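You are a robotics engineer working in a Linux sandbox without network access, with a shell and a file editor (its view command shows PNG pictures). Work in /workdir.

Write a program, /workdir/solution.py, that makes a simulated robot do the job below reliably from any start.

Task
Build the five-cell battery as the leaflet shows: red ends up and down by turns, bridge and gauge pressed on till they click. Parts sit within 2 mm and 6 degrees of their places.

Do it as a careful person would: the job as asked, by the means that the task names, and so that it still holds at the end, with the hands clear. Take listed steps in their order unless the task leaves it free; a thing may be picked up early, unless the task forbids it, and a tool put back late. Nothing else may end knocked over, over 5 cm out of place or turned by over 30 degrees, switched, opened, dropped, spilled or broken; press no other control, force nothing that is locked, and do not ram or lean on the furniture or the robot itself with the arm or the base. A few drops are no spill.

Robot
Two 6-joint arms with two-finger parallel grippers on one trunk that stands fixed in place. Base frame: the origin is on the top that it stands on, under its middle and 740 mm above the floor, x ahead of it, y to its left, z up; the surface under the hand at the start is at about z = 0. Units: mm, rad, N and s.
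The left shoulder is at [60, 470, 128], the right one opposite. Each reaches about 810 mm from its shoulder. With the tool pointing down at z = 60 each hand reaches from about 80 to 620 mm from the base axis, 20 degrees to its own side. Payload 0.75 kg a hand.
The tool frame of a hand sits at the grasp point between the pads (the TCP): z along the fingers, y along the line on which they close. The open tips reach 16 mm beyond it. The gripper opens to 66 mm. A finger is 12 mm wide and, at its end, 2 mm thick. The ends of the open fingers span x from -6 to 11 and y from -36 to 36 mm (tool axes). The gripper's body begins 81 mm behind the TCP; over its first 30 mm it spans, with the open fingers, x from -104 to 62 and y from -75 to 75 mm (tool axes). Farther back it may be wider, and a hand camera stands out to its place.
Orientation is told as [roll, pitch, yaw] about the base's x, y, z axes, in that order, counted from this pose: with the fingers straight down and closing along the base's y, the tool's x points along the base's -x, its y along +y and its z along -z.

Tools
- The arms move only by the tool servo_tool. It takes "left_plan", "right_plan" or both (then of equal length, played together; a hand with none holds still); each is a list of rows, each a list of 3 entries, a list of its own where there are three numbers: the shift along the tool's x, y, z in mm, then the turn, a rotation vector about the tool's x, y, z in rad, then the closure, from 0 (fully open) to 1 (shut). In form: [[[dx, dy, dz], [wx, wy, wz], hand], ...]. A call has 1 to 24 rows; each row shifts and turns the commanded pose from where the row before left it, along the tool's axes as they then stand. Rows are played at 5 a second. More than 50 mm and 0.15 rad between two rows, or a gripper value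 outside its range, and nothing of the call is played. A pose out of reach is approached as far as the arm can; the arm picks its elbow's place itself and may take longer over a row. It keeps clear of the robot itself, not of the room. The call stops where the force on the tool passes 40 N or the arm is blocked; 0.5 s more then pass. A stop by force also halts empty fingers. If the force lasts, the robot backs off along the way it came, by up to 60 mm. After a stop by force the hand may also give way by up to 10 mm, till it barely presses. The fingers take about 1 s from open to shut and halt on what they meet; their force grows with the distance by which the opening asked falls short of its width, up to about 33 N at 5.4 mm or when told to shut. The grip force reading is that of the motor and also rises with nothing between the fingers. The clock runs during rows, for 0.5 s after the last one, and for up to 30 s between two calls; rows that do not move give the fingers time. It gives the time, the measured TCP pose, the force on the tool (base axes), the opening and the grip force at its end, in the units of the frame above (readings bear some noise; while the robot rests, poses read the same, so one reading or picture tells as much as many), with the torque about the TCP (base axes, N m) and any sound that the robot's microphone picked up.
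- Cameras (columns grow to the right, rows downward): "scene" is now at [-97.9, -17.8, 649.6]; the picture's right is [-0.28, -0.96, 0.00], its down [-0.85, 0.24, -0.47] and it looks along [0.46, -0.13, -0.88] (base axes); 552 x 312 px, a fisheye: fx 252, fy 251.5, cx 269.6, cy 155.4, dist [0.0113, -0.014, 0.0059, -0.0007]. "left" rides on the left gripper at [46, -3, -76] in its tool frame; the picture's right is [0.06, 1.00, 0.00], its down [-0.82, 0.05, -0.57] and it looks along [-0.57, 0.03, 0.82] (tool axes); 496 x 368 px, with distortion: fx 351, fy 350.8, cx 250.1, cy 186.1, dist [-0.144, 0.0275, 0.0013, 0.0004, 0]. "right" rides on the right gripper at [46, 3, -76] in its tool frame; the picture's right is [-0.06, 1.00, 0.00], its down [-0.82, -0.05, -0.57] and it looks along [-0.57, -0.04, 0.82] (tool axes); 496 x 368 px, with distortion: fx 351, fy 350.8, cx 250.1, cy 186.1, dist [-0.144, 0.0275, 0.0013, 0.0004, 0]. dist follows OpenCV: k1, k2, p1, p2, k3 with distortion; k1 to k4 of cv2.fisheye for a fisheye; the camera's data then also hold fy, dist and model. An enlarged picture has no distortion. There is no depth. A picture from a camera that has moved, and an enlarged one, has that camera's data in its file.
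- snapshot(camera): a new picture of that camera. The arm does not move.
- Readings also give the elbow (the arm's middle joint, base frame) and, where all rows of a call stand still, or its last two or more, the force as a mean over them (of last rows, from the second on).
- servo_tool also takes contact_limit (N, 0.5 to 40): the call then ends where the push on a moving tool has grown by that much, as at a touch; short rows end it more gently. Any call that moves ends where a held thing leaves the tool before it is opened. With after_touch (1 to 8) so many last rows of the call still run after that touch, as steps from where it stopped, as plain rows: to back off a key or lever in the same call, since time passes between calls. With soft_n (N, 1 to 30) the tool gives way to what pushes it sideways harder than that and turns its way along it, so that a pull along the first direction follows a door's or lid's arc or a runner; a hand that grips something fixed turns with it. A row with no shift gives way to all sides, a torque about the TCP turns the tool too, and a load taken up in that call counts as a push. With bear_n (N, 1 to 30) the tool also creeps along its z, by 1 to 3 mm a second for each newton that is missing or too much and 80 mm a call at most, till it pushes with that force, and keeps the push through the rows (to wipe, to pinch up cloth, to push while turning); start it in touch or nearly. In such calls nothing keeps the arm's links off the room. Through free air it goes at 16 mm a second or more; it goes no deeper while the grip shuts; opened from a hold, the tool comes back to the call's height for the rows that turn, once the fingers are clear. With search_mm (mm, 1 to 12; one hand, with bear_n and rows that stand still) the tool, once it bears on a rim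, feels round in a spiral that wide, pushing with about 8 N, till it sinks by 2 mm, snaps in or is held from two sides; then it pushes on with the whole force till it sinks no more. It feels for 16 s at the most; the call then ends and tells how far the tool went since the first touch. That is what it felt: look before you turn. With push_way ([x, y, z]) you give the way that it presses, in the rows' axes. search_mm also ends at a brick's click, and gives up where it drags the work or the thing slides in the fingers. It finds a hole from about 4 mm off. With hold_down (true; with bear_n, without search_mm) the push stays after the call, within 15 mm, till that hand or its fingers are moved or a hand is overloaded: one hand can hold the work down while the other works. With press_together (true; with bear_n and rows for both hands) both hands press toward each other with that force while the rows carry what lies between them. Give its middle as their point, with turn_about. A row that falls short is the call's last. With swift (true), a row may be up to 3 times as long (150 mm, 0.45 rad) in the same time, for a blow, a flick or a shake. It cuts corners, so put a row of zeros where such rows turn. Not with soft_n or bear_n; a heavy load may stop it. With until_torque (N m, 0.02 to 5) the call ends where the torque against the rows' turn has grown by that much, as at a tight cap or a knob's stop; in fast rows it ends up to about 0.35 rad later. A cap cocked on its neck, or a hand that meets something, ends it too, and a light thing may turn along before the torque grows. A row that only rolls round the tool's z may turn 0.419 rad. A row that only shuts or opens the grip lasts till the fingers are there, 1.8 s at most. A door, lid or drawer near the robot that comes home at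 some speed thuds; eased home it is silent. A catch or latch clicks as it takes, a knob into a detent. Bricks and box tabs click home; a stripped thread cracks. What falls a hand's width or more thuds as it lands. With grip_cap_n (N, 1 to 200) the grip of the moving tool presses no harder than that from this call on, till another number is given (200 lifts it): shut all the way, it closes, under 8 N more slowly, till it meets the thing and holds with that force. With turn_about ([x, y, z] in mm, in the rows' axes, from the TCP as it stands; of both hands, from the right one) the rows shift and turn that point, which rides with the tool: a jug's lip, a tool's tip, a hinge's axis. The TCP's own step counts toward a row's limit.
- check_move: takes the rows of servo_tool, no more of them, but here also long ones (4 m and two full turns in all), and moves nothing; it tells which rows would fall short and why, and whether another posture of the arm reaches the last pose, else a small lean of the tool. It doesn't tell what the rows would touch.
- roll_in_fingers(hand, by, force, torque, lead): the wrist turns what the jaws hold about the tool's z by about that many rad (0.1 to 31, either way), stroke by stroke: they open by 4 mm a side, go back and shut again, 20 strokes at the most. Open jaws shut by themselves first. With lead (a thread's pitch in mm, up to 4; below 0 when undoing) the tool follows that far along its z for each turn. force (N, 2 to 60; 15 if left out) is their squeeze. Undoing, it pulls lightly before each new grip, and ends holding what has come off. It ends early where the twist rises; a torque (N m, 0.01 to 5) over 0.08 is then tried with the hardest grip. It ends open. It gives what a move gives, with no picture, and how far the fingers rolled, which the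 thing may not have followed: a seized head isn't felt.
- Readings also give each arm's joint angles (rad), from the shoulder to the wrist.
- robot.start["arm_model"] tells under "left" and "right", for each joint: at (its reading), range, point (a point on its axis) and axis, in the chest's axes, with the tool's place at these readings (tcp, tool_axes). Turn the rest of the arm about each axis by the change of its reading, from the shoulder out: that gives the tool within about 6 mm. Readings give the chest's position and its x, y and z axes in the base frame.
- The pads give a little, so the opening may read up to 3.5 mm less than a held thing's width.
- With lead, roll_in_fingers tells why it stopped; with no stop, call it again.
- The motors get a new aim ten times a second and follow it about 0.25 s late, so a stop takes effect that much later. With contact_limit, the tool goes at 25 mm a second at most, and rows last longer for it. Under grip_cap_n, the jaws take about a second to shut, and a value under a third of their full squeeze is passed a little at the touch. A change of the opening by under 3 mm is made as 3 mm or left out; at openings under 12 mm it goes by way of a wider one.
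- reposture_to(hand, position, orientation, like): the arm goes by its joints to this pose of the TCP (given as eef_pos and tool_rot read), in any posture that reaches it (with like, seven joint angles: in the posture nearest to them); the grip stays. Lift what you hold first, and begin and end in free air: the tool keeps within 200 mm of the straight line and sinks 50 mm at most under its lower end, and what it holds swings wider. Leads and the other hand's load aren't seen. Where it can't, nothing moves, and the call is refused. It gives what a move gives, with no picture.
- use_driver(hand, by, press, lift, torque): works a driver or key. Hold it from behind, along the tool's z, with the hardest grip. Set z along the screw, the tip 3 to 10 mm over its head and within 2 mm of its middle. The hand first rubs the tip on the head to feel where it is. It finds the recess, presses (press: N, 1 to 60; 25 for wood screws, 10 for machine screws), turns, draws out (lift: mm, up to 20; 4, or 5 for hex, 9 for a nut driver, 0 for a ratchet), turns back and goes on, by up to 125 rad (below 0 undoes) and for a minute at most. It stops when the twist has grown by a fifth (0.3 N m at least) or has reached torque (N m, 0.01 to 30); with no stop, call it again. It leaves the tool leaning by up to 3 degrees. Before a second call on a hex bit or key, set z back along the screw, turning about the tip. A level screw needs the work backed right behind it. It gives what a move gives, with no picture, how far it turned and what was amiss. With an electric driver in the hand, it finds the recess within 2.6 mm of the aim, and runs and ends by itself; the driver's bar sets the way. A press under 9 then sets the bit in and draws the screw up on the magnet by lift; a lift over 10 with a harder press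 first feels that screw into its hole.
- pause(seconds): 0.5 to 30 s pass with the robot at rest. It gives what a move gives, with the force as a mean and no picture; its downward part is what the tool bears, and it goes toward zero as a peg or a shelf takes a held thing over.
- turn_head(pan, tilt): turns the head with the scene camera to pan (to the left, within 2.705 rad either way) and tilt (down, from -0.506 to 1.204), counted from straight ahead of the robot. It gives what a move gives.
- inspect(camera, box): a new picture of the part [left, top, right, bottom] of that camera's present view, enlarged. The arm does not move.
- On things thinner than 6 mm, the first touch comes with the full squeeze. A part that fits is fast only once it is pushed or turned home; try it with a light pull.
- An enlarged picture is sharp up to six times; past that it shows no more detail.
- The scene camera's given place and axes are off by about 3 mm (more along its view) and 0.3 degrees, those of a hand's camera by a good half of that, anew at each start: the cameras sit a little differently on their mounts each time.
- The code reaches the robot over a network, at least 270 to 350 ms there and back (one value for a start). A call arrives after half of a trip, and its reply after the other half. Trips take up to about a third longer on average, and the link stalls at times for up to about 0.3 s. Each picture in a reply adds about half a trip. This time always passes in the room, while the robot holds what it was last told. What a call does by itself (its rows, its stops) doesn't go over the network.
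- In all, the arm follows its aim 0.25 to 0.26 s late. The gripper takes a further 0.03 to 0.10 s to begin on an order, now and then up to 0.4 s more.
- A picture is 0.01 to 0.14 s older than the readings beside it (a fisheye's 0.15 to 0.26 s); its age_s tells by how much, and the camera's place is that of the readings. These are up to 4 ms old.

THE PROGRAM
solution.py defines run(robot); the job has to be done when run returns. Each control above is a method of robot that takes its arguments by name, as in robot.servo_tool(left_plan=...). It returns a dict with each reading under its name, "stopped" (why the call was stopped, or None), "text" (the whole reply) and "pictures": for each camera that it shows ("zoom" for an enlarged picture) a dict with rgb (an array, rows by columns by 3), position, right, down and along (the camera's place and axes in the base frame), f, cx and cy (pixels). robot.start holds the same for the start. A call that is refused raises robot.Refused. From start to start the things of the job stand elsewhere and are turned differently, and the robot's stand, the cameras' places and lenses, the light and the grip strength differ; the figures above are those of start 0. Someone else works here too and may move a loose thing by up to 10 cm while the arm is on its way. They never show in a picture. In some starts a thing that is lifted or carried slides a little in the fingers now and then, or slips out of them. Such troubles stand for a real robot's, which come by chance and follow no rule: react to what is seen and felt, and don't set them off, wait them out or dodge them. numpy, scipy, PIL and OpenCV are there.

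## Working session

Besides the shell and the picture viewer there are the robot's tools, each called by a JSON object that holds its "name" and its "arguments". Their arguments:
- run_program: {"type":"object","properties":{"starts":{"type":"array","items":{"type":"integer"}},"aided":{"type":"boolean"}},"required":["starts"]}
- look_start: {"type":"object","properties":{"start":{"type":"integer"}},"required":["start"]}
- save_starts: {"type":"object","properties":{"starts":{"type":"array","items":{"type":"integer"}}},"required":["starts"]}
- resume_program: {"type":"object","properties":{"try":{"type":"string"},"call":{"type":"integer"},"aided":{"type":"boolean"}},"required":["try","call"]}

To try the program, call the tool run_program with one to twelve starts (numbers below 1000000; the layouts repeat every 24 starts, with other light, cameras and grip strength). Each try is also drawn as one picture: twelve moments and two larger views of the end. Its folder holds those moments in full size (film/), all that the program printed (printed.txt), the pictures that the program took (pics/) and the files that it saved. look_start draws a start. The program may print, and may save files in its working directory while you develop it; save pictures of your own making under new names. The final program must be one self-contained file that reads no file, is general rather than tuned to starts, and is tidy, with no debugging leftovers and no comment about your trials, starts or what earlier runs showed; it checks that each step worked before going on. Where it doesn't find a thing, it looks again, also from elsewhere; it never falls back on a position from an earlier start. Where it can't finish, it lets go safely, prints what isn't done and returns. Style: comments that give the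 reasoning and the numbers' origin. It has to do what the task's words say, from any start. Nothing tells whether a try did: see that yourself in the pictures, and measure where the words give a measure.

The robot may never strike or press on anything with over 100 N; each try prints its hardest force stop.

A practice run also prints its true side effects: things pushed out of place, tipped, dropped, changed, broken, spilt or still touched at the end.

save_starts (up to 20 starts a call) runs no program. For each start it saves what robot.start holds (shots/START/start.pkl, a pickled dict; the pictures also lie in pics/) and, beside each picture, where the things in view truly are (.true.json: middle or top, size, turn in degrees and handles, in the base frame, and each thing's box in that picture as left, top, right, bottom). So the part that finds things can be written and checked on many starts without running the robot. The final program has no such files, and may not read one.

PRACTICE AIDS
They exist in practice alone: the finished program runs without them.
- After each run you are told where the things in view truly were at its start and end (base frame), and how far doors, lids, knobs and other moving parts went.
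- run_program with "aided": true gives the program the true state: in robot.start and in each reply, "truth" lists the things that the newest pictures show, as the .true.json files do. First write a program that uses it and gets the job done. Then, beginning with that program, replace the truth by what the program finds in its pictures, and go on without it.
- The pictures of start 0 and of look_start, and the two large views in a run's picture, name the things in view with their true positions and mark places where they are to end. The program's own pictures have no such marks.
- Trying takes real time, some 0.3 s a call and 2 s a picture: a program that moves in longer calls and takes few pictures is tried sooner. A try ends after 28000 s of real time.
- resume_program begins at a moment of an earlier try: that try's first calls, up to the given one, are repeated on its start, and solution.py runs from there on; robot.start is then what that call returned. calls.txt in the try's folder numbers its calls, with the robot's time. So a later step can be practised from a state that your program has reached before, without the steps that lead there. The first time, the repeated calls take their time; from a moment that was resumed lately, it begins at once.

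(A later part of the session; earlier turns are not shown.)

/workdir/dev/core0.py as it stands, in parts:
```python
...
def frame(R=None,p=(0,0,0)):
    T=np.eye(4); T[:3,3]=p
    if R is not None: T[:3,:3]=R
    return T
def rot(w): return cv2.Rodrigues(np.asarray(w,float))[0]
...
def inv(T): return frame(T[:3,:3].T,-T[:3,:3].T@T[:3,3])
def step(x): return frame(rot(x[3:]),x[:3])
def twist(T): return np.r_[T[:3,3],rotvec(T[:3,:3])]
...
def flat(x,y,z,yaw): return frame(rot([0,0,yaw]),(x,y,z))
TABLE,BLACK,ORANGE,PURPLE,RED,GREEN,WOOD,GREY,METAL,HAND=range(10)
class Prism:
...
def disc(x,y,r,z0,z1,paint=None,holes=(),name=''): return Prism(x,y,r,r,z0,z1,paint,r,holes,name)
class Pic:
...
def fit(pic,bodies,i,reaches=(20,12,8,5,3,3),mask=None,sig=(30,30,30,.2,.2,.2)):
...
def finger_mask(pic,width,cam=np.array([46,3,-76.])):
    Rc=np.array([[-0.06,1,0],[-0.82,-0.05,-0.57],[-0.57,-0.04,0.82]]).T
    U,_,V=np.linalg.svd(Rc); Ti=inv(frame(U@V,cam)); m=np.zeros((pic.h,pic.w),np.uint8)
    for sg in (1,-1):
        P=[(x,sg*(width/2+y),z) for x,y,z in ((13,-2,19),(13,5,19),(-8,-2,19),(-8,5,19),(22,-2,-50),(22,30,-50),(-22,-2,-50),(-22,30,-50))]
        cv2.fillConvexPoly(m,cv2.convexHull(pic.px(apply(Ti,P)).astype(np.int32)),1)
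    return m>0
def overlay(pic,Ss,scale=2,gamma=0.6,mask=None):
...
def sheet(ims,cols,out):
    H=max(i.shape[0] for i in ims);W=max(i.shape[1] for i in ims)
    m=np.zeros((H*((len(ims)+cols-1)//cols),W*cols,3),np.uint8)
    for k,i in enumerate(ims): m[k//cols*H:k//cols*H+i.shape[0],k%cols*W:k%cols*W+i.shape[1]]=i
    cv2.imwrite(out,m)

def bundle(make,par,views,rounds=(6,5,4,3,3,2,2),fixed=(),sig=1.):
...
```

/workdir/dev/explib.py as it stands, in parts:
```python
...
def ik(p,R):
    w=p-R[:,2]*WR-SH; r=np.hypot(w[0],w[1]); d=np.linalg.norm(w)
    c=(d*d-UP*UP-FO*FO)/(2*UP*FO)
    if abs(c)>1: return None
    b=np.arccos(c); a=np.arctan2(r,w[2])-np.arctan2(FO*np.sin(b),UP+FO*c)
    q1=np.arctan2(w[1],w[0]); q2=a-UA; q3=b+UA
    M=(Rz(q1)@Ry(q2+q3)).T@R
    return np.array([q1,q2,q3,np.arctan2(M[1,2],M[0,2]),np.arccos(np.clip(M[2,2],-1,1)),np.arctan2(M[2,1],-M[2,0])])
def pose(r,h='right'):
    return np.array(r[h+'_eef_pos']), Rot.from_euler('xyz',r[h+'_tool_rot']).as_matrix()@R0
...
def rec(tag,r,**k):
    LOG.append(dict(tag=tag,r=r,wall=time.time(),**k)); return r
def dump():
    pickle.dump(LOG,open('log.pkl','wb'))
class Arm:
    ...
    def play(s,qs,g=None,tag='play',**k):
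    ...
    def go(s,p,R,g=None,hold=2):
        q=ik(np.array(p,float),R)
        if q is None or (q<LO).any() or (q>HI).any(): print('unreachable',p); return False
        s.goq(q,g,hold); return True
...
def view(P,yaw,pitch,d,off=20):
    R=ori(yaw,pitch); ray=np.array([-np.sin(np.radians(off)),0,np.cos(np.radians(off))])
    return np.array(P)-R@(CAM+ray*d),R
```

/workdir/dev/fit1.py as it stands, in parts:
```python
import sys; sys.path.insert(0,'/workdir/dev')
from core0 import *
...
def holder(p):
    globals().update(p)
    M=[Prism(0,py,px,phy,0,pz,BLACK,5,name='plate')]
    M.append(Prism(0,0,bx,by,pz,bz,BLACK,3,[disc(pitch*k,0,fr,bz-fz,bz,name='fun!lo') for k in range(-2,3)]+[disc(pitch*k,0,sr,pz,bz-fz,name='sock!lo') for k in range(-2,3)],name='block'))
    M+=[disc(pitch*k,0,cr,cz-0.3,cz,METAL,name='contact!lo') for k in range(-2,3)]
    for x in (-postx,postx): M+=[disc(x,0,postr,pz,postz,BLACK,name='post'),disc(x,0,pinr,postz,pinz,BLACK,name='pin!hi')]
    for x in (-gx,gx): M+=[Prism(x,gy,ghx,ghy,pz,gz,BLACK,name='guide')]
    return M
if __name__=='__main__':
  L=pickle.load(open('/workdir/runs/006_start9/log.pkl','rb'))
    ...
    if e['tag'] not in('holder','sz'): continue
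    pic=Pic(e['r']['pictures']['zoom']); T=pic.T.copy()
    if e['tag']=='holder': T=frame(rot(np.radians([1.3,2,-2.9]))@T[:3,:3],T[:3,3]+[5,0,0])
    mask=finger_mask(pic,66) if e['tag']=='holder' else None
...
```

View /workdir/tmp/a.png

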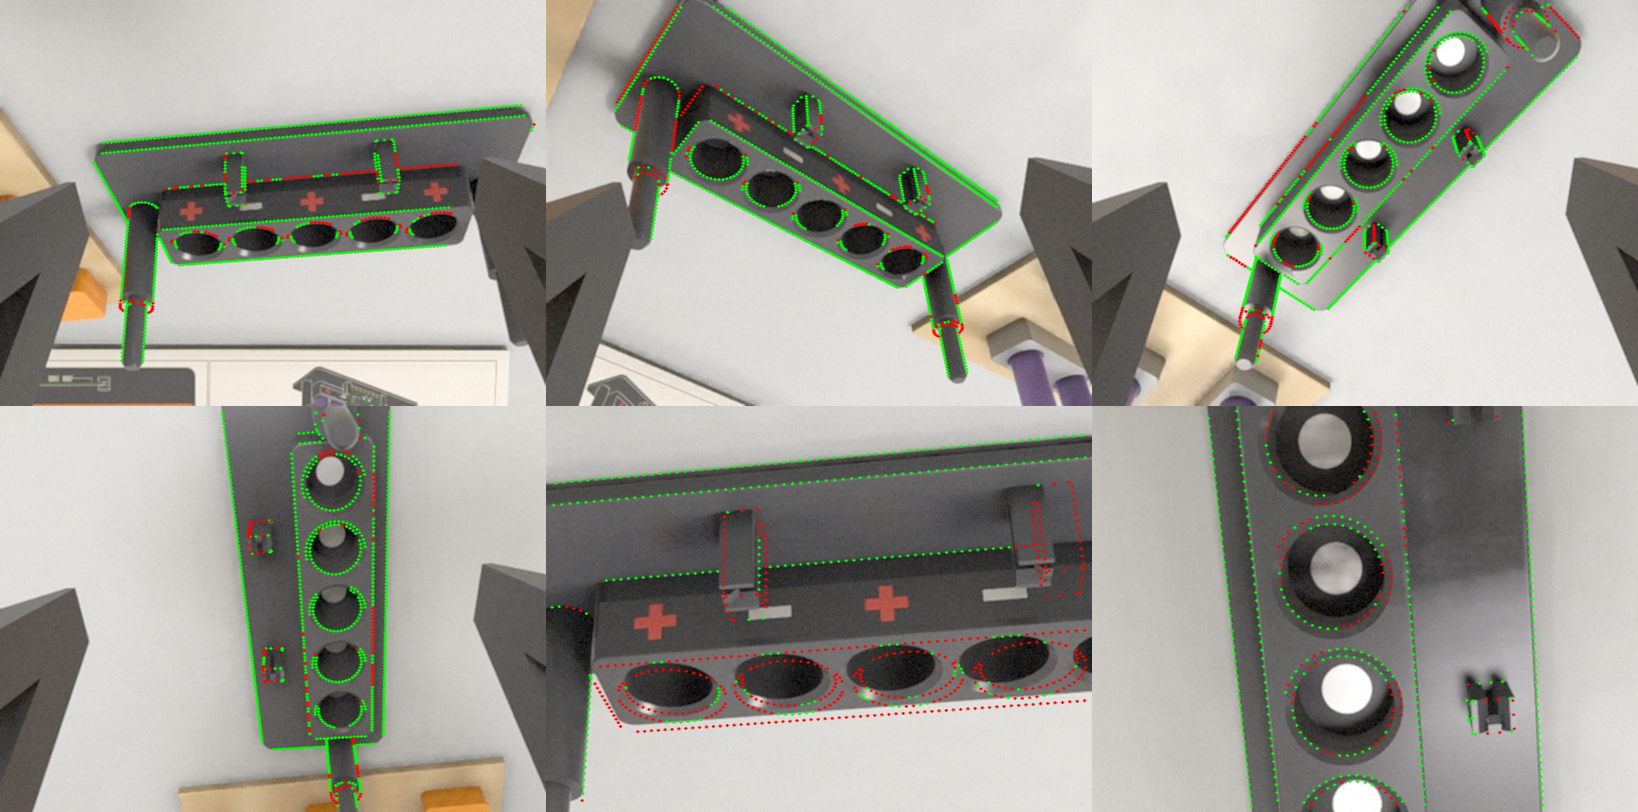

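```bash
cd /workdir; sed -i 's/par=dict(px=82.*/par=dict(px=82,py=-8,phy=30,pz=5,bx=62,by=14,bz=25,pitch=24,sr=9.5,cr=5,cz=5.4,postx=72,postr=6.2,postz=48.5,pinr=3.8,pinz=75,gx=28.3,gy=-28,ghx=3.2,ghy=4,gz=24.5,fr=11,fz=1.5)/; s/disc(pitch\*k,0,cr,cz-0.3,cz,METAL/disc(pitch*k,0,cr,pz,pz+0.3,METAL/; s/\[1.3,2,-2.9\]/[1.3,1.5,-2.9]/; s/T\[:3,3\]+\[5,0,0\]/T[:3,3]/' dev/fit1.py; python3 dev/fit1.py
cat > dev/fit2.py <<'E'
import sys; sys.path.insert(0,'/workdir/dev')
from core0 import *
import pickle
L=pickle.load(open('/workdir/runs/005_start0/log.pkl','rb'))
def views(tag,make,par,Tw,others=[],sz=(),bias=None):
    V=[]
    for n,e in enumerate(L):
        if e['tag']!=tag and n not in sz: continue
        pic=Pic(e['r']['pictures']['zoom']); T=pic.T.copy(); hand=e['tag']!='sz'
        mask=finger_mask(pic,66) if hand else None
        best=None
        for dx in (-3,-1.5,0,1.5,3):
          for dy in (-3,-1.5,0,1.5,3):
            k=1 if hand else 0.15
            B=[(make(par),inv(T@step([0,0,0,np.radians(dx*k),np.radians(dy*k),0]))@Tw)]
            S=fit(pic,B,0,(14,10,6,4),mask,sig=(30,30,3,.02,.02,.05))
            if S is None: continue
            sc=(S['w']*(abs(S['res'])<1)).sum()
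            if best is None or sc>best[0]: best=sc,B[0][1]
        if best: V.append(dict(pic=pic,T=best[1],mask=mask,e=e,sig=(30,30,30,.1,.1,.2) if hand else (30,30,1,1e-4,1e-4,.1)))
    return V
def report(V,Tw):
  for v in V:
    pic=v['pic'];S=v['S']
    Tc=Tw@inv(v['T']); d=twist(inv(pic.T)@Tc)
    print(Tc[:3,3]-pic.T[:3,3],np.degrees(pic.T[:3,:3]@d[3:]),(S['w']*(abs(S['res'])<1)).sum()/S['w'].sum())
def spacer(p):
    globals().update(p)
    return [Prism(0,0,hx,hy,0,h,ORANGE,4,[disc(pitch*k,0,r,0,h) for k in range(-2,3)]+[disc(x,0,r2,0,h) for x in (-px,px)])]
def bridge(p):
    globals().update(p)
    return [Prism(0,0,hx,hy,0,h,ORANGE,4),Prism(0,0,ox,oy,h,oz,ORANGE,0,[Prism(0,0,ix,iy,h,oz,None)]),disc(-tx,0,tr,h,tz,RED),disc(tx,0,tr,h,tz,BLACK),disc(-tx,0,mr,tz,tz+.2,METAL),disc(tx,0,mr,tz,tz+.2,METAL)]
if __name__=='__main__':
    ims=[]
    par=dict(hx=80,hy=14,h=9,pitch=24,r=10,r2=4.5,px=72); Tw=flat(290,-433,6,np.radians(-75))
    V=views('spacer',spacer,par,Tw,sz=(3,)); bundle(spacer,par,V,fixed=('hx',)); report(V,Tw)
    ims+=[overlay(v['pic'],[v['S']],1,1) for v in V[1:]]
    par=dict(hx=82,hy=16,h=14,ox=19.5,oy=11.5,oz=19,ix=17.5,iy=9.5,tx=48,tr=5.5,tz=23,mr=2.5); Tw=flat(361,-400,6,np.radians(88))
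    V=views('bridge',bridge,par,Tw,sz=(3,)); bundle(bridge,par,V,fixed=('hx',)); report(V,Tw)
    ims+=[overlay(v['pic'],[v['S']],1,1) for v in V]
    sheet(ims,4,'/workdir/tmp/a.png')
E
python3 dev/fit2.py
```

```text
{'py': (-8.13, 0.02), 'phy': (29.95, 0.02), 'pz': (5.4, 0.04), 'bx': (62.08, 0.04), 'by': (13.95, 0.01), 'bz': (25.42, 0.04), 'pitch': (24.05, 0.01), 'sr': (9.48, 0.01), 'cr': (5.08, 0.01), 'cz': (5.4, 1.0), 'postx': (72.2, 0.03), 'postr': (6.37, 0.02), 'postz': (47.68, 0.09), 'pinr': (3.89, 0.02), 'pinz': (75.0, 1.0), 'gx': (28.27, 0.03), 'gy': (-28.0, 0.04), 'ghx': (3.22, 0.03), 'ghy': (4.03, 0.03), 'gz': (23.71, 0.09), 'fr': (10.98, 0.02), 'fz': (1.3, 0.03)}
[ 2.97  8.51 -1.47] [ 0.08 -0.23 -0.22] 0.92894405
[-0.21  1.43  2.41] [ 1.37  1.66 -2.98] 0.68694746
[-3.06  1.34 -0.02] [ 1.26  1.65 -3.14] 0.9529049
[-3.03  2.03  1.84] [ 1.67  1.95 -3.06] 0.903387
[-3.95  0.34 -1.32] [ 1.61  0.88 -3.  ] 0.87015045
[-1.81  0.13 -0.02] [ 1.2   1.04 -2.85] 0.8746228
[-0.17 -3.6  -0.86] [ 1.79  1.29 -3.02] 0.81740505
[0.85 0.38 2.03] [ 1.3   1.45 -2.96] 0.7839108
[ 1.47 -1.5   2.27] [ 1.54  1.51 -2.89] 0.8912739
[0.52 1.11 1.6 ] [ 0.69  0.99 -2.73] 0.8846303
[-1.64 -0.13 -1.68] [ 1.14  0.69 -2.54] 0.93537027
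[-2.64  1.58 -0.37] [ 1.23  1.64 -3.28] 0.8065049
[-5.01  1.13 -1.62] [ 0.96  0.21 -2.67] 0.84362453
[-0.33  0.67  1.66] [ 0.92  0.85 -2.89] 0.9857309
[ 2.31  9.08 -2.19] [ 0.04 -0.31 -0.25] 0.9192978
{'hy': (13.98, 0.03), 'h': (8.18, 0.08), 'pitch': (24.07, 0.03), 'r': (9.98, 0.02), 'r2': (4.52, 0.06), 'px': (71.96, 0.12)}
[-7.7   3.35 -0.73] [ 0.25 -0.69 -0.21] 0.979191
[ 4.98 -1.15 -3.07] [ 3.65  2.47 -0.5 ] 0.95834386
[ 1.48  3.5  -3.8 ] [ 2.96  1.78 -0.98] 0.9264436
[ 2.31 -7.25  0.06] [ 3.23  3.26 -0.84] 0.95592195
{'hy': (15.96, 0.04), 'h': (13.38, 0.11), 'ox': (19.55, 0.07), 'oy': (11.42, 0.04), 'oz': (18.47, 0.13), 'ix': (17.63, 0.06), 'iy': (9.51, 0.06), 'tx': (47.94, 0.11), 'tr': (5.78, 0.05), 'tz': (21.95, 0.17), 'mr': (2.21, 0.07)}
[-6.69  3.63  0.99] [ 0.04 -0.39  0.08] 0.9414998
[ 2.58  2.41 -1.57] [ 2.27  2.09 -0.39] 0.78169084
[ 4.48 -9.13 -0.23] [ 3.    3.03 -0.31] 0.9539638
[-0.4  -8.96 -1.14] [ 2.85  2.77 -0.34] 0.8366218
[ 6.58 -6.51  1.46] [ 4.55 -1.29 -0.42] 0.81501734
```

View /workdir/tmp/a.png

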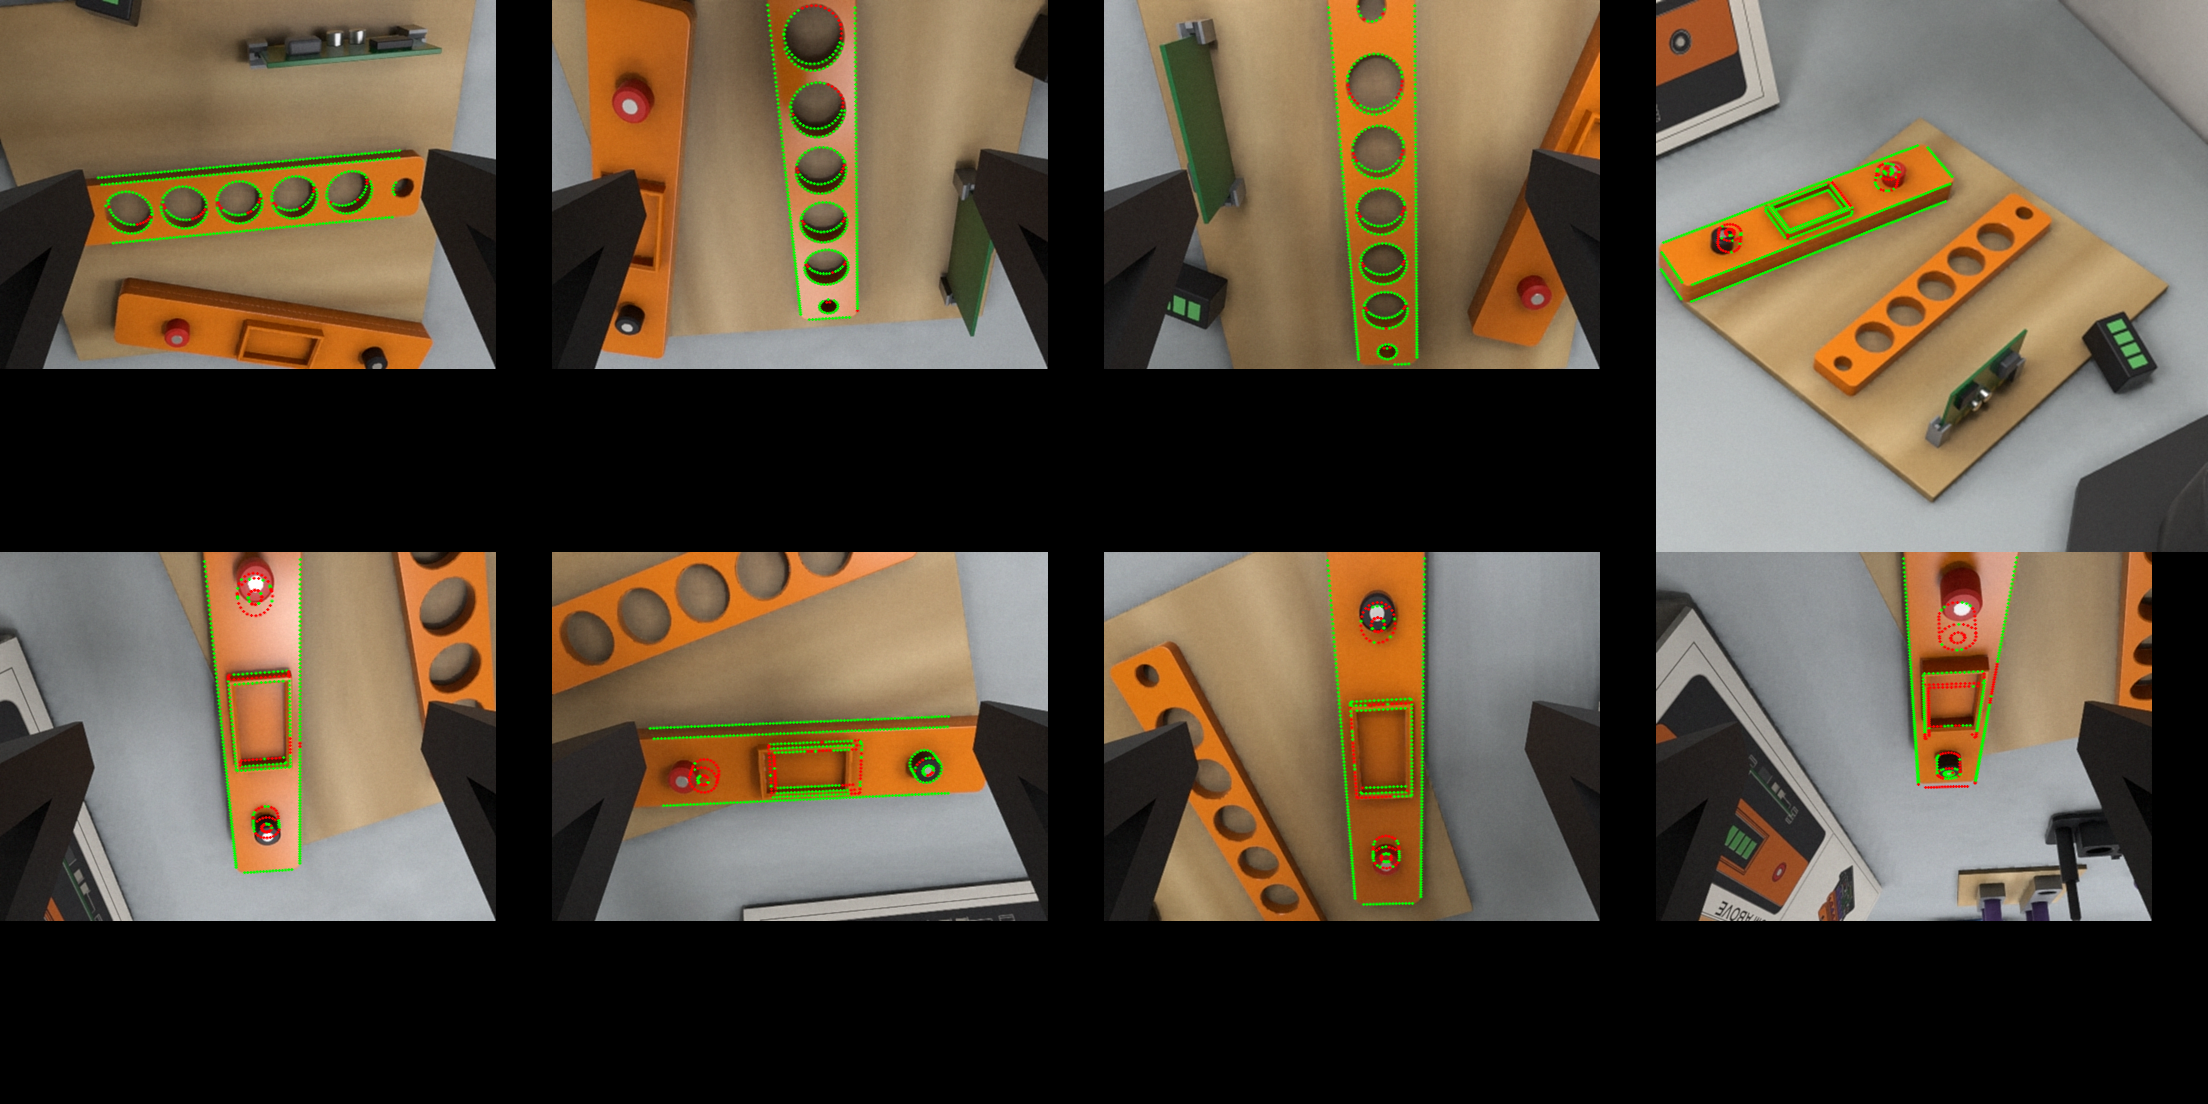

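```bash
cd /workdir; cat dev/explib.py > solution.py; cat >> solution.py <<'E'
def run(robot):
    a=Arm(robot)
    rec('start',robot.start)
    def shot(tag,w=300):
        rec(tag,robot.inspect(camera='right',box=[250-w//2,max(0,int(130-w*0.37)),250+w//2,max(0,int(130-w*0.37))+int(w*0.74)]),cmd=a.cmd.copy(),read=a.r)
    H=[290,-190,25]
    a.go(*view(H,0,0,235,22),hold=3); shot('holder')
    q0=a.cmd.copy()
    seq=[0.004*k for k in list(range(1,9))+list(range(7,-9,-1))+list(range(-7,5))]
    sg=np.array([1,1,-1,1,1,1])
    for d in seq:
        a.play([q0+sg*d]*3,tag='step'); shot('holder')
    for i in range(3):
        a.r=rec('pause',robot.pause(seconds=3),cmd=a.cmd.copy())
    shot('holder')
    for d in (-0.04,0.04,-0.04):
        a.play([q0+sg*d],tag='jump')
        for i in range(3): a.play([q0+sg*d],tag='hold')
    for amp in (0.02,0.03):
      for s in (1,-1):
        a.play([q0+sg*s*0.04]*3,tag='jump')
        a.play([q0+sg*s*amp*(-1)**(k//2+1)*(1-k/16) for k in range(16)]+[q0]*2,tag='wiggle'); shot('holder')
    dump()
E
```

```text
(no output)
```

{"name": "run_program", "arguments": {"starts": [9]}}

```text
start 9: the program ran to its end; ended at 121 s after 102 calls; force stops 0; side effects: none; picture: runs/007_start9/film.png
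truly, at the start (base frame, mm): cell holder middle [282.0, -190.0, 39.0], turned -91.0 degrees; green protection card middle [223.0, -351.0, 25.0], turned -88.0 degrees; purple lithium cell middle [258.0, 10.0, 39.0], turned -92.0 degrees; purple lithium cell middle [259.0, 60.0, 39.0], turned -92.0 degrees; purple lithium cell middle [313.0, -17.0, 39.0], turned -92.0 degrees; purple lithium cell middle [315.0, 33.0, 39.0], turned -92.0 degrees; purple lithium cell middle [256.0, -40.0, 39.0], turned -92.0 degrees; orange cell spacer middle [287.0, -389.0, 11.0], turned -88.0 degrees; orange contact bridge middle [350.0, -386.0, 18.0], turned -88.0 degrees; charge gauge module middle [225.0, -508.0, 9.0], turned -167.0 degrees; blue workshop t-shirt middle [328.0, 307.0, 44.0], its own corners (two of the hem, then the upper outer ends) [[422.0, 316.0, 4.0], [318.0, 288.0, 2.0], [409.0, 436.0, 12.0], [397.0, 248.0, 1.0]], the middle of its top edge [218.0, 340.0, 4.0], 12% lying open; lamp test box middle [485.0, 735.0, 48.0], turned -90.0 degrees; yellow test lead middle [305.0, 739.0, 3.0]; pack parts board middle [292.0, -388.0, 10.0], turned -88.0 degrees; battery leaflet middle [545.0, -284.0, 133.0], turned -101.0 degrees; blue test lead middle [230.0, 739.0, 3.0]
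truly, at the end (base frame, mm): cell holder middle [282.0, -190.0, 39.0], turned -91.0 degrees; green protection card middle [223.0, -351.0, 25.0], turned -88.0 degrees; purple lithium cell middle [258.0, 10.0, 39.0], turned -92.0 degrees; purple lithium cell middle [259.0, 60.0, 39.0], turned -92.0 degrees; purple lithium cell middle [313.0, -17.0, 39.0], turned -92.0 degrees; purple lithium cell middle [315.0, 33.0, 39.0], turned -92.0 degrees; purple lithium cell middle [256.0, -40.0, 39.0], turned -92.0 degrees; orange cell spacer middle [287.0, -389.0, 11.0], turned -88.0 degrees; orange contact bridge middle [350.0, -386.0, 18.0], turned -88.0 degrees; charge gauge module middle [225.0, -508.0, 9.0], turned -167.0 degrees; blue workshop t-shirt middle [328.0, 307.0, 44.0], its own corners (two of the hem, then the upper outer ends) [[422.0, 316.0, 4.0], [318.0, 288.0, 2.0], [409.0, 436.0, 12.0], [397.0, 248.0, 1.0]], the middle of its top edge [218.0, 340.0, 4.0], 12% lying open; cell rack board middle [286.0, 9.0, 11.0], turned -92.0 degrees; pack parts board middle [292.0, -388.0, 10.0], turned -88.0 degrees; battery leaflet middle [545.0, -284.0, 133.0], turned -101.0 degrees; lamp test box middle [485.0, 735.0, 48.0], turned -90.0 degrees; yellow test lead middle [305.0, 739.0, 3.0]
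```

```bash
cd /workdir; python3 -c "import matplotlib; print(matplotlib.__version__)"; sed -i 's/pz=5,bx=62,by=14,bz=25,/pz=6,bx=62,by=14,bz=26,/; s/postz=48.5/postz=48/' dev/fit1.py; python3 dev/fit1.py | head -1
cat > dev/fit3.py <<'E'
import sys; sys.path.insert(0,'/workdir/dev')
from core0 import *
import explib as X, pickle, fit1
par=dict(px=82,py=-8,phy=30,pz=6,bx=62,by=14,bz=26,pitch=24,sr=9.5,cr=5,cz=5.4,postx=72,postr=6.4,postz=48,pinr=3.9,pinz=75,gx=28.25,gy=-28,ghx=3.2,ghy=4,gz=24,fr=11,fz=1.4)
M=fit1.holder(par)
L=pickle.load(open('/workdir/runs/007_start9/log.pkl','rb'))
Tw=flat(282,-190,0,np.radians(-91))@frame(p=(0,8,0))
err=frame(rot(np.radians([1.3,1.5,-2.9])));q0=None;out=[]
for e in L[1:]:
    if e['tag']=='holder':
        pic=Pic(e['r']['pictures']['zoom']); T=frame(err[:3,:3]@pic.T[:3,:3],pic.T[:3,3]+err[:3,3])
        B=[(M,inv(T)@Tw)]; S=fit(pic,B,0,(16,12,8,5,3,2,2),finger_mask(pic,66),sig=(30,30,30,.05,.05,.05))
        Tc=Tw@inv(B[0][1]); err=frame(Tc[:3,:3]@pic.T[:3,:3].T,Tc[:3,3]-pic.T[:3,3])
        p,R=X.pose(e['read']); Tr=frame(R,p); Tt=Tc@inv(pic.T)@Tr
        q=X.ik(p,R); qt=X.ik(Tt[:3,3],Tt[:3,:3])
        if q0 is None: q0=e['cmd']
        print('cmd %5.1f'%((e['cmd']-q0)[0]*1e3),'read-cmd',np.round((q-e['cmd'])*1e3,1),'true-read',np.round((qt-q)*1e3,1),'tcp',Tt[:3,3]-p, 'cam',(inv(Tr)@pic.T)[:3,3])
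    elif e['tag']!='step' and 'cmd' in e:
        print(e['tag'],e['r']['time'],np.round((X.ik(*X.pose(e['r']))-e['cmd'])*1e3,1))
E
python3 dev/fit3.py
```

```text
{'py': (-8.14, 0.02), 'phy': (29.98, 0.02), 'pz': (5.41, 0.04), 'bx': (62.13, 0.04), 'by': (13.96, 0.01), 'bz': (25.44, 0.04), 'pitch': (24.07, 0.01), 'sr': (9.49, 0.01), 'cr': (5.08, 0.01), 'cz': (5.4, 1.0), 'postx': (72.25, 0.03), 'postr': (6.37, 0.02), 'postz': (47.73, 0.09), 'pinr': (3.89, 0.02), 'pinz': (75.0, 1.0), 'gx': (28.29, 0.03), 'gy': (-28.04, 0.04), 'ghx': (3.22, 0.03), 'ghy': (4.04, 0.03), 'gz': (23.73, 0.09), 'fr': (10.99, 0.02), 'fz': (1.3, 0.03)}
play 2.7 [  0.4 -10.6  -4.9  -2.7   1.7   0.9]
cmd   0.0 read-cmd [  0.4 -10.6  -4.9  -2.7   1.7   0.9] true-read [-12.7  -8.1   6.   35.5  -5.3  31.5] tcp [-2.65  0.85  1.05] cam [ 46.64   2.96 -76.04]
cmd   4.0 read-cmd [  3.5 -12.8   1.1  -7.7  -3.1   4.3] true-read [ -8.7 -19.5  22.3  30.1 -20.3  33.3] tcp [-3.87 -0.48  0.02] cam [ 46.92   3.93 -75.4 ]
cmd   8.0 read-cmd [  1.4 -10.4   5.9  -6.3  -6.    1.1] true-read [ -6.4 -14.5  16.1  28.3 -15.6  38.2] tcp [-3.71  0.46  0.2 ] cam [ 46.9    3.43 -76.29]
cmd  12.0 read-cmd [  0.8 -12.7   9.3  -9.2  -9.2  -1.8] true-read [ -9.1 -15.4  17.2  30.9 -17.1  34.3] tcp [-3.39  0.25  0.21] cam [ 46.85   3.35 -76.  ]
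cmd  16.0 read-cmd [ -0.6 -10.9  11.6  -6.3  -2.   -4.7] true-read [-10.4  -6.    5.1  32.9  -6.   36.1] tcp [-2.62  1.39  0.64] cam [ 46.92   3.36 -76.08]
cmd  20.0 read-cmd [  2.4  -9.7  13.  -11.1  -3.6   5.4] true-read [-5.4 -8.2  8.5 27.9 -9.1 41.7] tcp [-3.42  1.4   0.37] cam [ 46.7    3.26 -76.12]
cmd  24.0 read-cmd [-1.3 -8.8 12.5 -6.5 -2.6  1.9] true-read [-13.3  -6.5   5.6  35.2  -5.4  31. ] tcp [-2.33  0.92  0.76] cam [ 46.88   3.37 -76.16]
cmd  28.0 read-cmd [  0.2 -11.1  15.3 -10.4  -7.1   1.3] true-read [ -3.1 -14.   18.7  24.5 -19.8  42. ] tcp [-3.93  0.78 -0.66] cam [ 46.88   3.26 -76.46]
cmd  32.0 read-cmd [ -0.3 -10.9  13.9  -6.6  -5.2  -0.7] true-read [ -4.6 -14.7  18.9  25.4 -20.   39.2] tcp [-3.67  0.59 -0.44] cam [ 46.77   3.17 -76.17]
cmd  28.0 read-cmd [ 2.3 -6.6  8.2 -1.5 -1.4  1.8] true-read [ -1.7  -9.9  12.4  23.4 -14.3  45.9] tcp [-3.77  1.52 -0.15] cam [ 46.76   3.12 -76.06]
cmd  24.0 read-cmd [ 6.2 -1.8  2.7 -6.4  0.1  7.4] true-read [ -5.8 -16.9  21.5  27.1 -21.8  37. ] tcp [-3.83  0.19 -0.45] cam [ 46.97   3.26 -76.06]
cmd  20.0 read-cmd [ 5.5  2.2 -0.5 -2.4  3.5  8.7] true-read [ -4.4 -15.1  19.5  25.4 -20.3  39.6] tcp [-3.78  0.52 -0.5 ] cam [ 46.98   3.27 -76.16]
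cmd  16.0 read-cmd [ 3.7  6.5 -4.6 -2.2  7.4  7.7] true-read [ -6.  -16.5  20.3  27.8 -20.4  37. ] tcp [-3.87  0.3  -0.28] cam [ 46.65   3.02 -76.21]
cmd  12.0 read-cmd [ 3.7 10.9 -5.4 -1.9  2.2  1.5] true-read [ -1.2 -15.   19.3  22.9 -20.   44.7] tcp [-4.31  0.86 -0.49] cam [ 46.56   2.96 -76.27]
cmd   8.0 read-cmd [ 4.4 13.7 -1.3 -9.1 -4.3  2.6] true-read [ -4.9 -16.7  19.5  25.4 -19.5  39.8] tcp [-3.8   0.26 -0.03] cam [ 47.     3.33 -76.18]
cmd   4.0 read-cmd [ 4.3 16.9 -4.  -3.4  0.3  4.1] true-read [ -5.9 -16.2  19.2  27.7 -18.8  37.6] tcp [-3.91  0.3  -0.1 ] cam [ 46.76   3.34 -76.09]
cmd   0.0 read-cmd [ 2.2 20.4 -6.8  0.5  3.5  4.1] true-read [-11.1 -11.   10.9  33.  -10.   32.2] tcp [-2.94  0.5   0.62] cam [ 46.77   3.14 -76.19]
cmd  -4.0 read-cmd [ 4.9 21.9 -4.7 -4.  -1.5  6.7] true-read [-13.9  -8.9   7.2  35.9  -6.2  28.6] tcp [-2.44  0.52  0.95] cam [ 46.8    3.23 -76.15]
cmd  -8.0 read-cmd [ 1.9 23.  -6.7 -0.1  3.3  4.7] true-read [-14.3  -9.8   8.1  36.3  -6.7  26.8] tcp [-2.51  0.37  0.98] cam [ 46.6    3.19 -75.85]
cmd -12.0 read-cmd [ 3.9 20.3 -3.3 -2.6 -0.2  2.3] true-read [-15.3  -5.4   2.4  36.8  -1.6  28.5] tcp [-1.93  0.76  1.14] cam [ 47.     3.13 -76.07]
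cmd -16.0 read-cmd [ 1.3 22.6 -5.1  1.3  3.1 -0.3] true-read [-12.8  -7.3   5.3  34.7  -3.8  30.9] tcp [-2.53  0.71  0.92] cam [ 46.79   3.52 -76.27]
cmd -20.0 read-cmd [ 3.  20.8 -2.7 -0.6  2.5  2.9] true-read [-14.   -5.2   2.7  36.4  -2.1  30.3] tcp [-2.24  0.99  0.92] cam [ 46.67   3.12 -76.3 ]
cmd -24.0 read-cmd [ 5.2 21.4 -3.1 -3.3  1.6  6.7] true-read [-12.3  -7.    4.1  34.3  -2.8  32.6] tcp [-2.57  0.82  1.08] cam [ 46.77   3.33 -76.09]
cmd -28.0 read-cmd [ 3.4 22.  -4.9  0.3  3.9  6. ] true-read [-12.2  -5.7   1.8  34.2  -1.1  32.9] tcp [-2.38  1.12  1.31] cam [ 46.73   3.14 -75.98]
cmd -32.0 read-cmd [ 4.5 21.4 -4.9 -2.   1.3  1.7] true-read [-11.2  -9.3   7.6  33.1  -6.8  32.4] tcp [-2.8   0.7   0.76] cam [ 46.72   3.33 -76.21]
cmd -28.0 read-cmd [ 1.7 16.4 -0.  -5.9 -2.6 -3.1] true-read [-10.3  -8.9   7.   32.3  -6.   34.1] tcp [-2.91  0.82  0.81] cam [ 46.82   3.44 -76.01]
cmd -24.0 read-cmd [-1.2 13.   3.5 -6.1 -4.9  2.1] true-read [-12.4  -6.7   3.8  34.2  -2.8  32.9] tcp [-2.46  0.86  1.04] cam [ 46.85   3.26 -76.11]
cmd -20.0 read-cmd [ 2.8  7.8  7.4 -8.9 -0.5  3.7] true-read [-13.7  -5.2   1.8  35.8  -0.9  31.4] tcp [-2.26  0.97  1.13] cam [ 46.61   3.28 -76.18]
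cmd -16.0 read-cmd [ 1.1  4.1  9.3 -8.7 -3.3  1.9] true-read [-12.8  -5.5   2.6  35.3  -1.7  32.1] tcp [-2.46  1.02  1.02] cam [ 46.74   3.16 -76.33]
cmd -12.0 read-cmd [  1.7  -0.3   7.9 -10.9  -0.3  -0. ] true-read [-13.9  -4.5   0.3  36.9   0.4  30.6] tcp [-2.32  1.2   1.39] cam [ 46.59   3.15 -76.03]
cmd  -8.0 read-cmd [ 2.3 -3.8  9.5 -4.4 -1.3 -1.9] true-read [-14.1  -4.1   1.   36.5  -0.7  30.9] tcp [-2.15  1.19  1.1 ] cam [ 46.67   3.13 -76.18]
cmd  -4.0 read-cmd [-0.2 -7.6 11.6 -7.3 -5.2 -4.7] true-read [-14.7  -3.9   0.6  37.8  -0.3  30.4] tcp [-2.17  1.23  1.15] cam [ 46.67   3.18 -76.27]
cmd   0.0 read-cmd [  1.5  -8.8  10.1 -11.6  -4.1   4.1] true-read [-10.   -6.9   4.7  32.6  -4.2  35.6] tcp [-2.87  1.18  0.94] cam [ 46.66   3.09 -76.43]
cmd   4.0 read-cmd [-0.4 -9.   9.6 -7.4 -3.3  0.4] true-read [-12.7  -5.    2.3  35.2  -1.9  32.9] tcp [-2.39  1.2   1.09] cam [ 46.75   3.17 -76.3 ]
cmd   8.0 read-cmd [  3.1 -11.4  11.5 -11.4  -6.7   3.8] true-read [ -8.  -15.9  18.3  29.7 -18.2  34.7] tcp [-3.61  0.23 -0.01] cam [ 46.85   3.17 -76.  ]
cmd  12.0 read-cmd [  1.6 -10.4  14.9  -8.   -8.    0.7] true-read [ -9.  -16.4  18.8  29.9 -18.1  33.6] tcp [-3.41 -0.05  0.07] cam [ 46.81   3.42 -76.35]
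cmd  16.0 read-cmd [  1.7  -9.7  14.9 -10.8  -7.2   0.5] true-read [-12.   -6.1   4.9  34.2  -5.2  33.3] tcp [-2.45  1.11  0.74] cam [ 46.92   3.31 -76.48]
pause 75.2 [  2.2  -8.4  10.3 -10.5  -6.1  -1. ]
pause 79.1 [  2.6  -7.3   8.1 -10.5  -4.9  -0.6]
pause 82.9 [  3.   -6.1   6.4 -10.5  -4.4  -0.2]
cmd  16.0 read-cmd [  3.   -6.1   6.4 -10.5  -4.4  -0.2] true-read [ -5.4 -10.   10.9  27.3 -11.4  41.6] tcp [-3.44  1.14  0.27] cam [ 47.03   3.06 -76.11]
jump 84.4 [ 5.9 21.7 -8.  -1.   4.4  5.8]
hold 85.4 [ 3.3 20.4 -5.5 -0.9  3.1  3.2]
hold 86.5 [ 2.9 19.9 -4.6 -0.9  2.7  2.9]
hold 87.5 [ 2.8 19.2 -3.8 -0.9  2.6  2.8]
jump 88.5 [-6.4 -9.9 13.3 -9.6 -8.1 -9.8]
hold 89.5 [-2.5 -8.6 10.9 -8.7 -6.5 -7. ]
hold 90.5 [-2.2 -8.2  9.7 -8.7 -5.7 -6.7]
hold 91.6 [-2.7 -8.7  9.9 -7.6 -7.1 -7.4]
jump 92.6 [  4.6  25.3 -11.8   0.1  11.7   7.2]
hold 93.6 [ 3.2 19.5 -3.4 -1.6  2.8  4.4]
hold 94.7 [ 2.9 19.1 -2.7 -1.6  2.5  6.1]
hold 95.7 [ 3.5 19.5 -2.7 -2.8  3.8  7. ]
jump 97.1 [  1.3  -9.7  15.2 -10.1  -8.9   5.9]
wiggle 101.5 [ 3.2  6.1  1.9 -5.1 -0.5  4.4]
cmd   0.0 read-cmd [ 3.2  6.1  1.9 -5.1 -0.5  4.4] true-read [-13.9 -10.    9.   35.6  -8.2  28. ] tcp [-2.49  0.39  0.79] cam [ 46.9    3.41 -76.23]
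jump 103.4 [ 6.  23.3 -8.  -4.6  7.8  7.8]
wiggle 107.9 [ 4.3  7.9  3.  -9.1  2.5  9.3]
cmd   0.0 read-cmd [ 4.3  7.9  3.  -9.1  2.5  9.3] true-read [-13.3  -7.5   4.7  35.6  -3.6  30.5] tcp [-2.51  0.77  1.17] cam [ 46.61   3.14 -76.16]
jump 109.8 [  3.6  -9.6  11.  -13.   -0.5   0.8]
wiggle 114.2 [ 3.2  6.3  0.9 -8.6  1.5  0.1]
cmd   0.0 read-cmd [ 3.2  6.3  0.9 -8.6  1.5  0.1] true-read [-11.8  -5.8   3.3  34.2  -2.8  33.8] tcp [-2.54  1.13  1.05] cam [ 46.93   3.22 -76.14]
jump 116.1 [ 7.7 22.1 -8.7 -6.4  8.8 15.9]
wiggle 120.6 [ 2.4  6.7  2.9 -5.2 -2.1  1.5]
cmd   0.0 read-cmd [ 2.4  6.7  2.9 -5.2 -2.1  1.5] true-read [-16.1  -8.7   7.9  38.1  -7.1  24.6] tcp [-2.19  0.38  0.69] cam [ 46.79   3.21 -76.43]Traceback (most recent call last):
  File "<string>", line 1, in <module>
    import matplotlib; print(matplotlib.__version__)
    ^^^^^^^^^^^^^^^^^
ModuleNotFoundError: No module named 'matplotlib'
```

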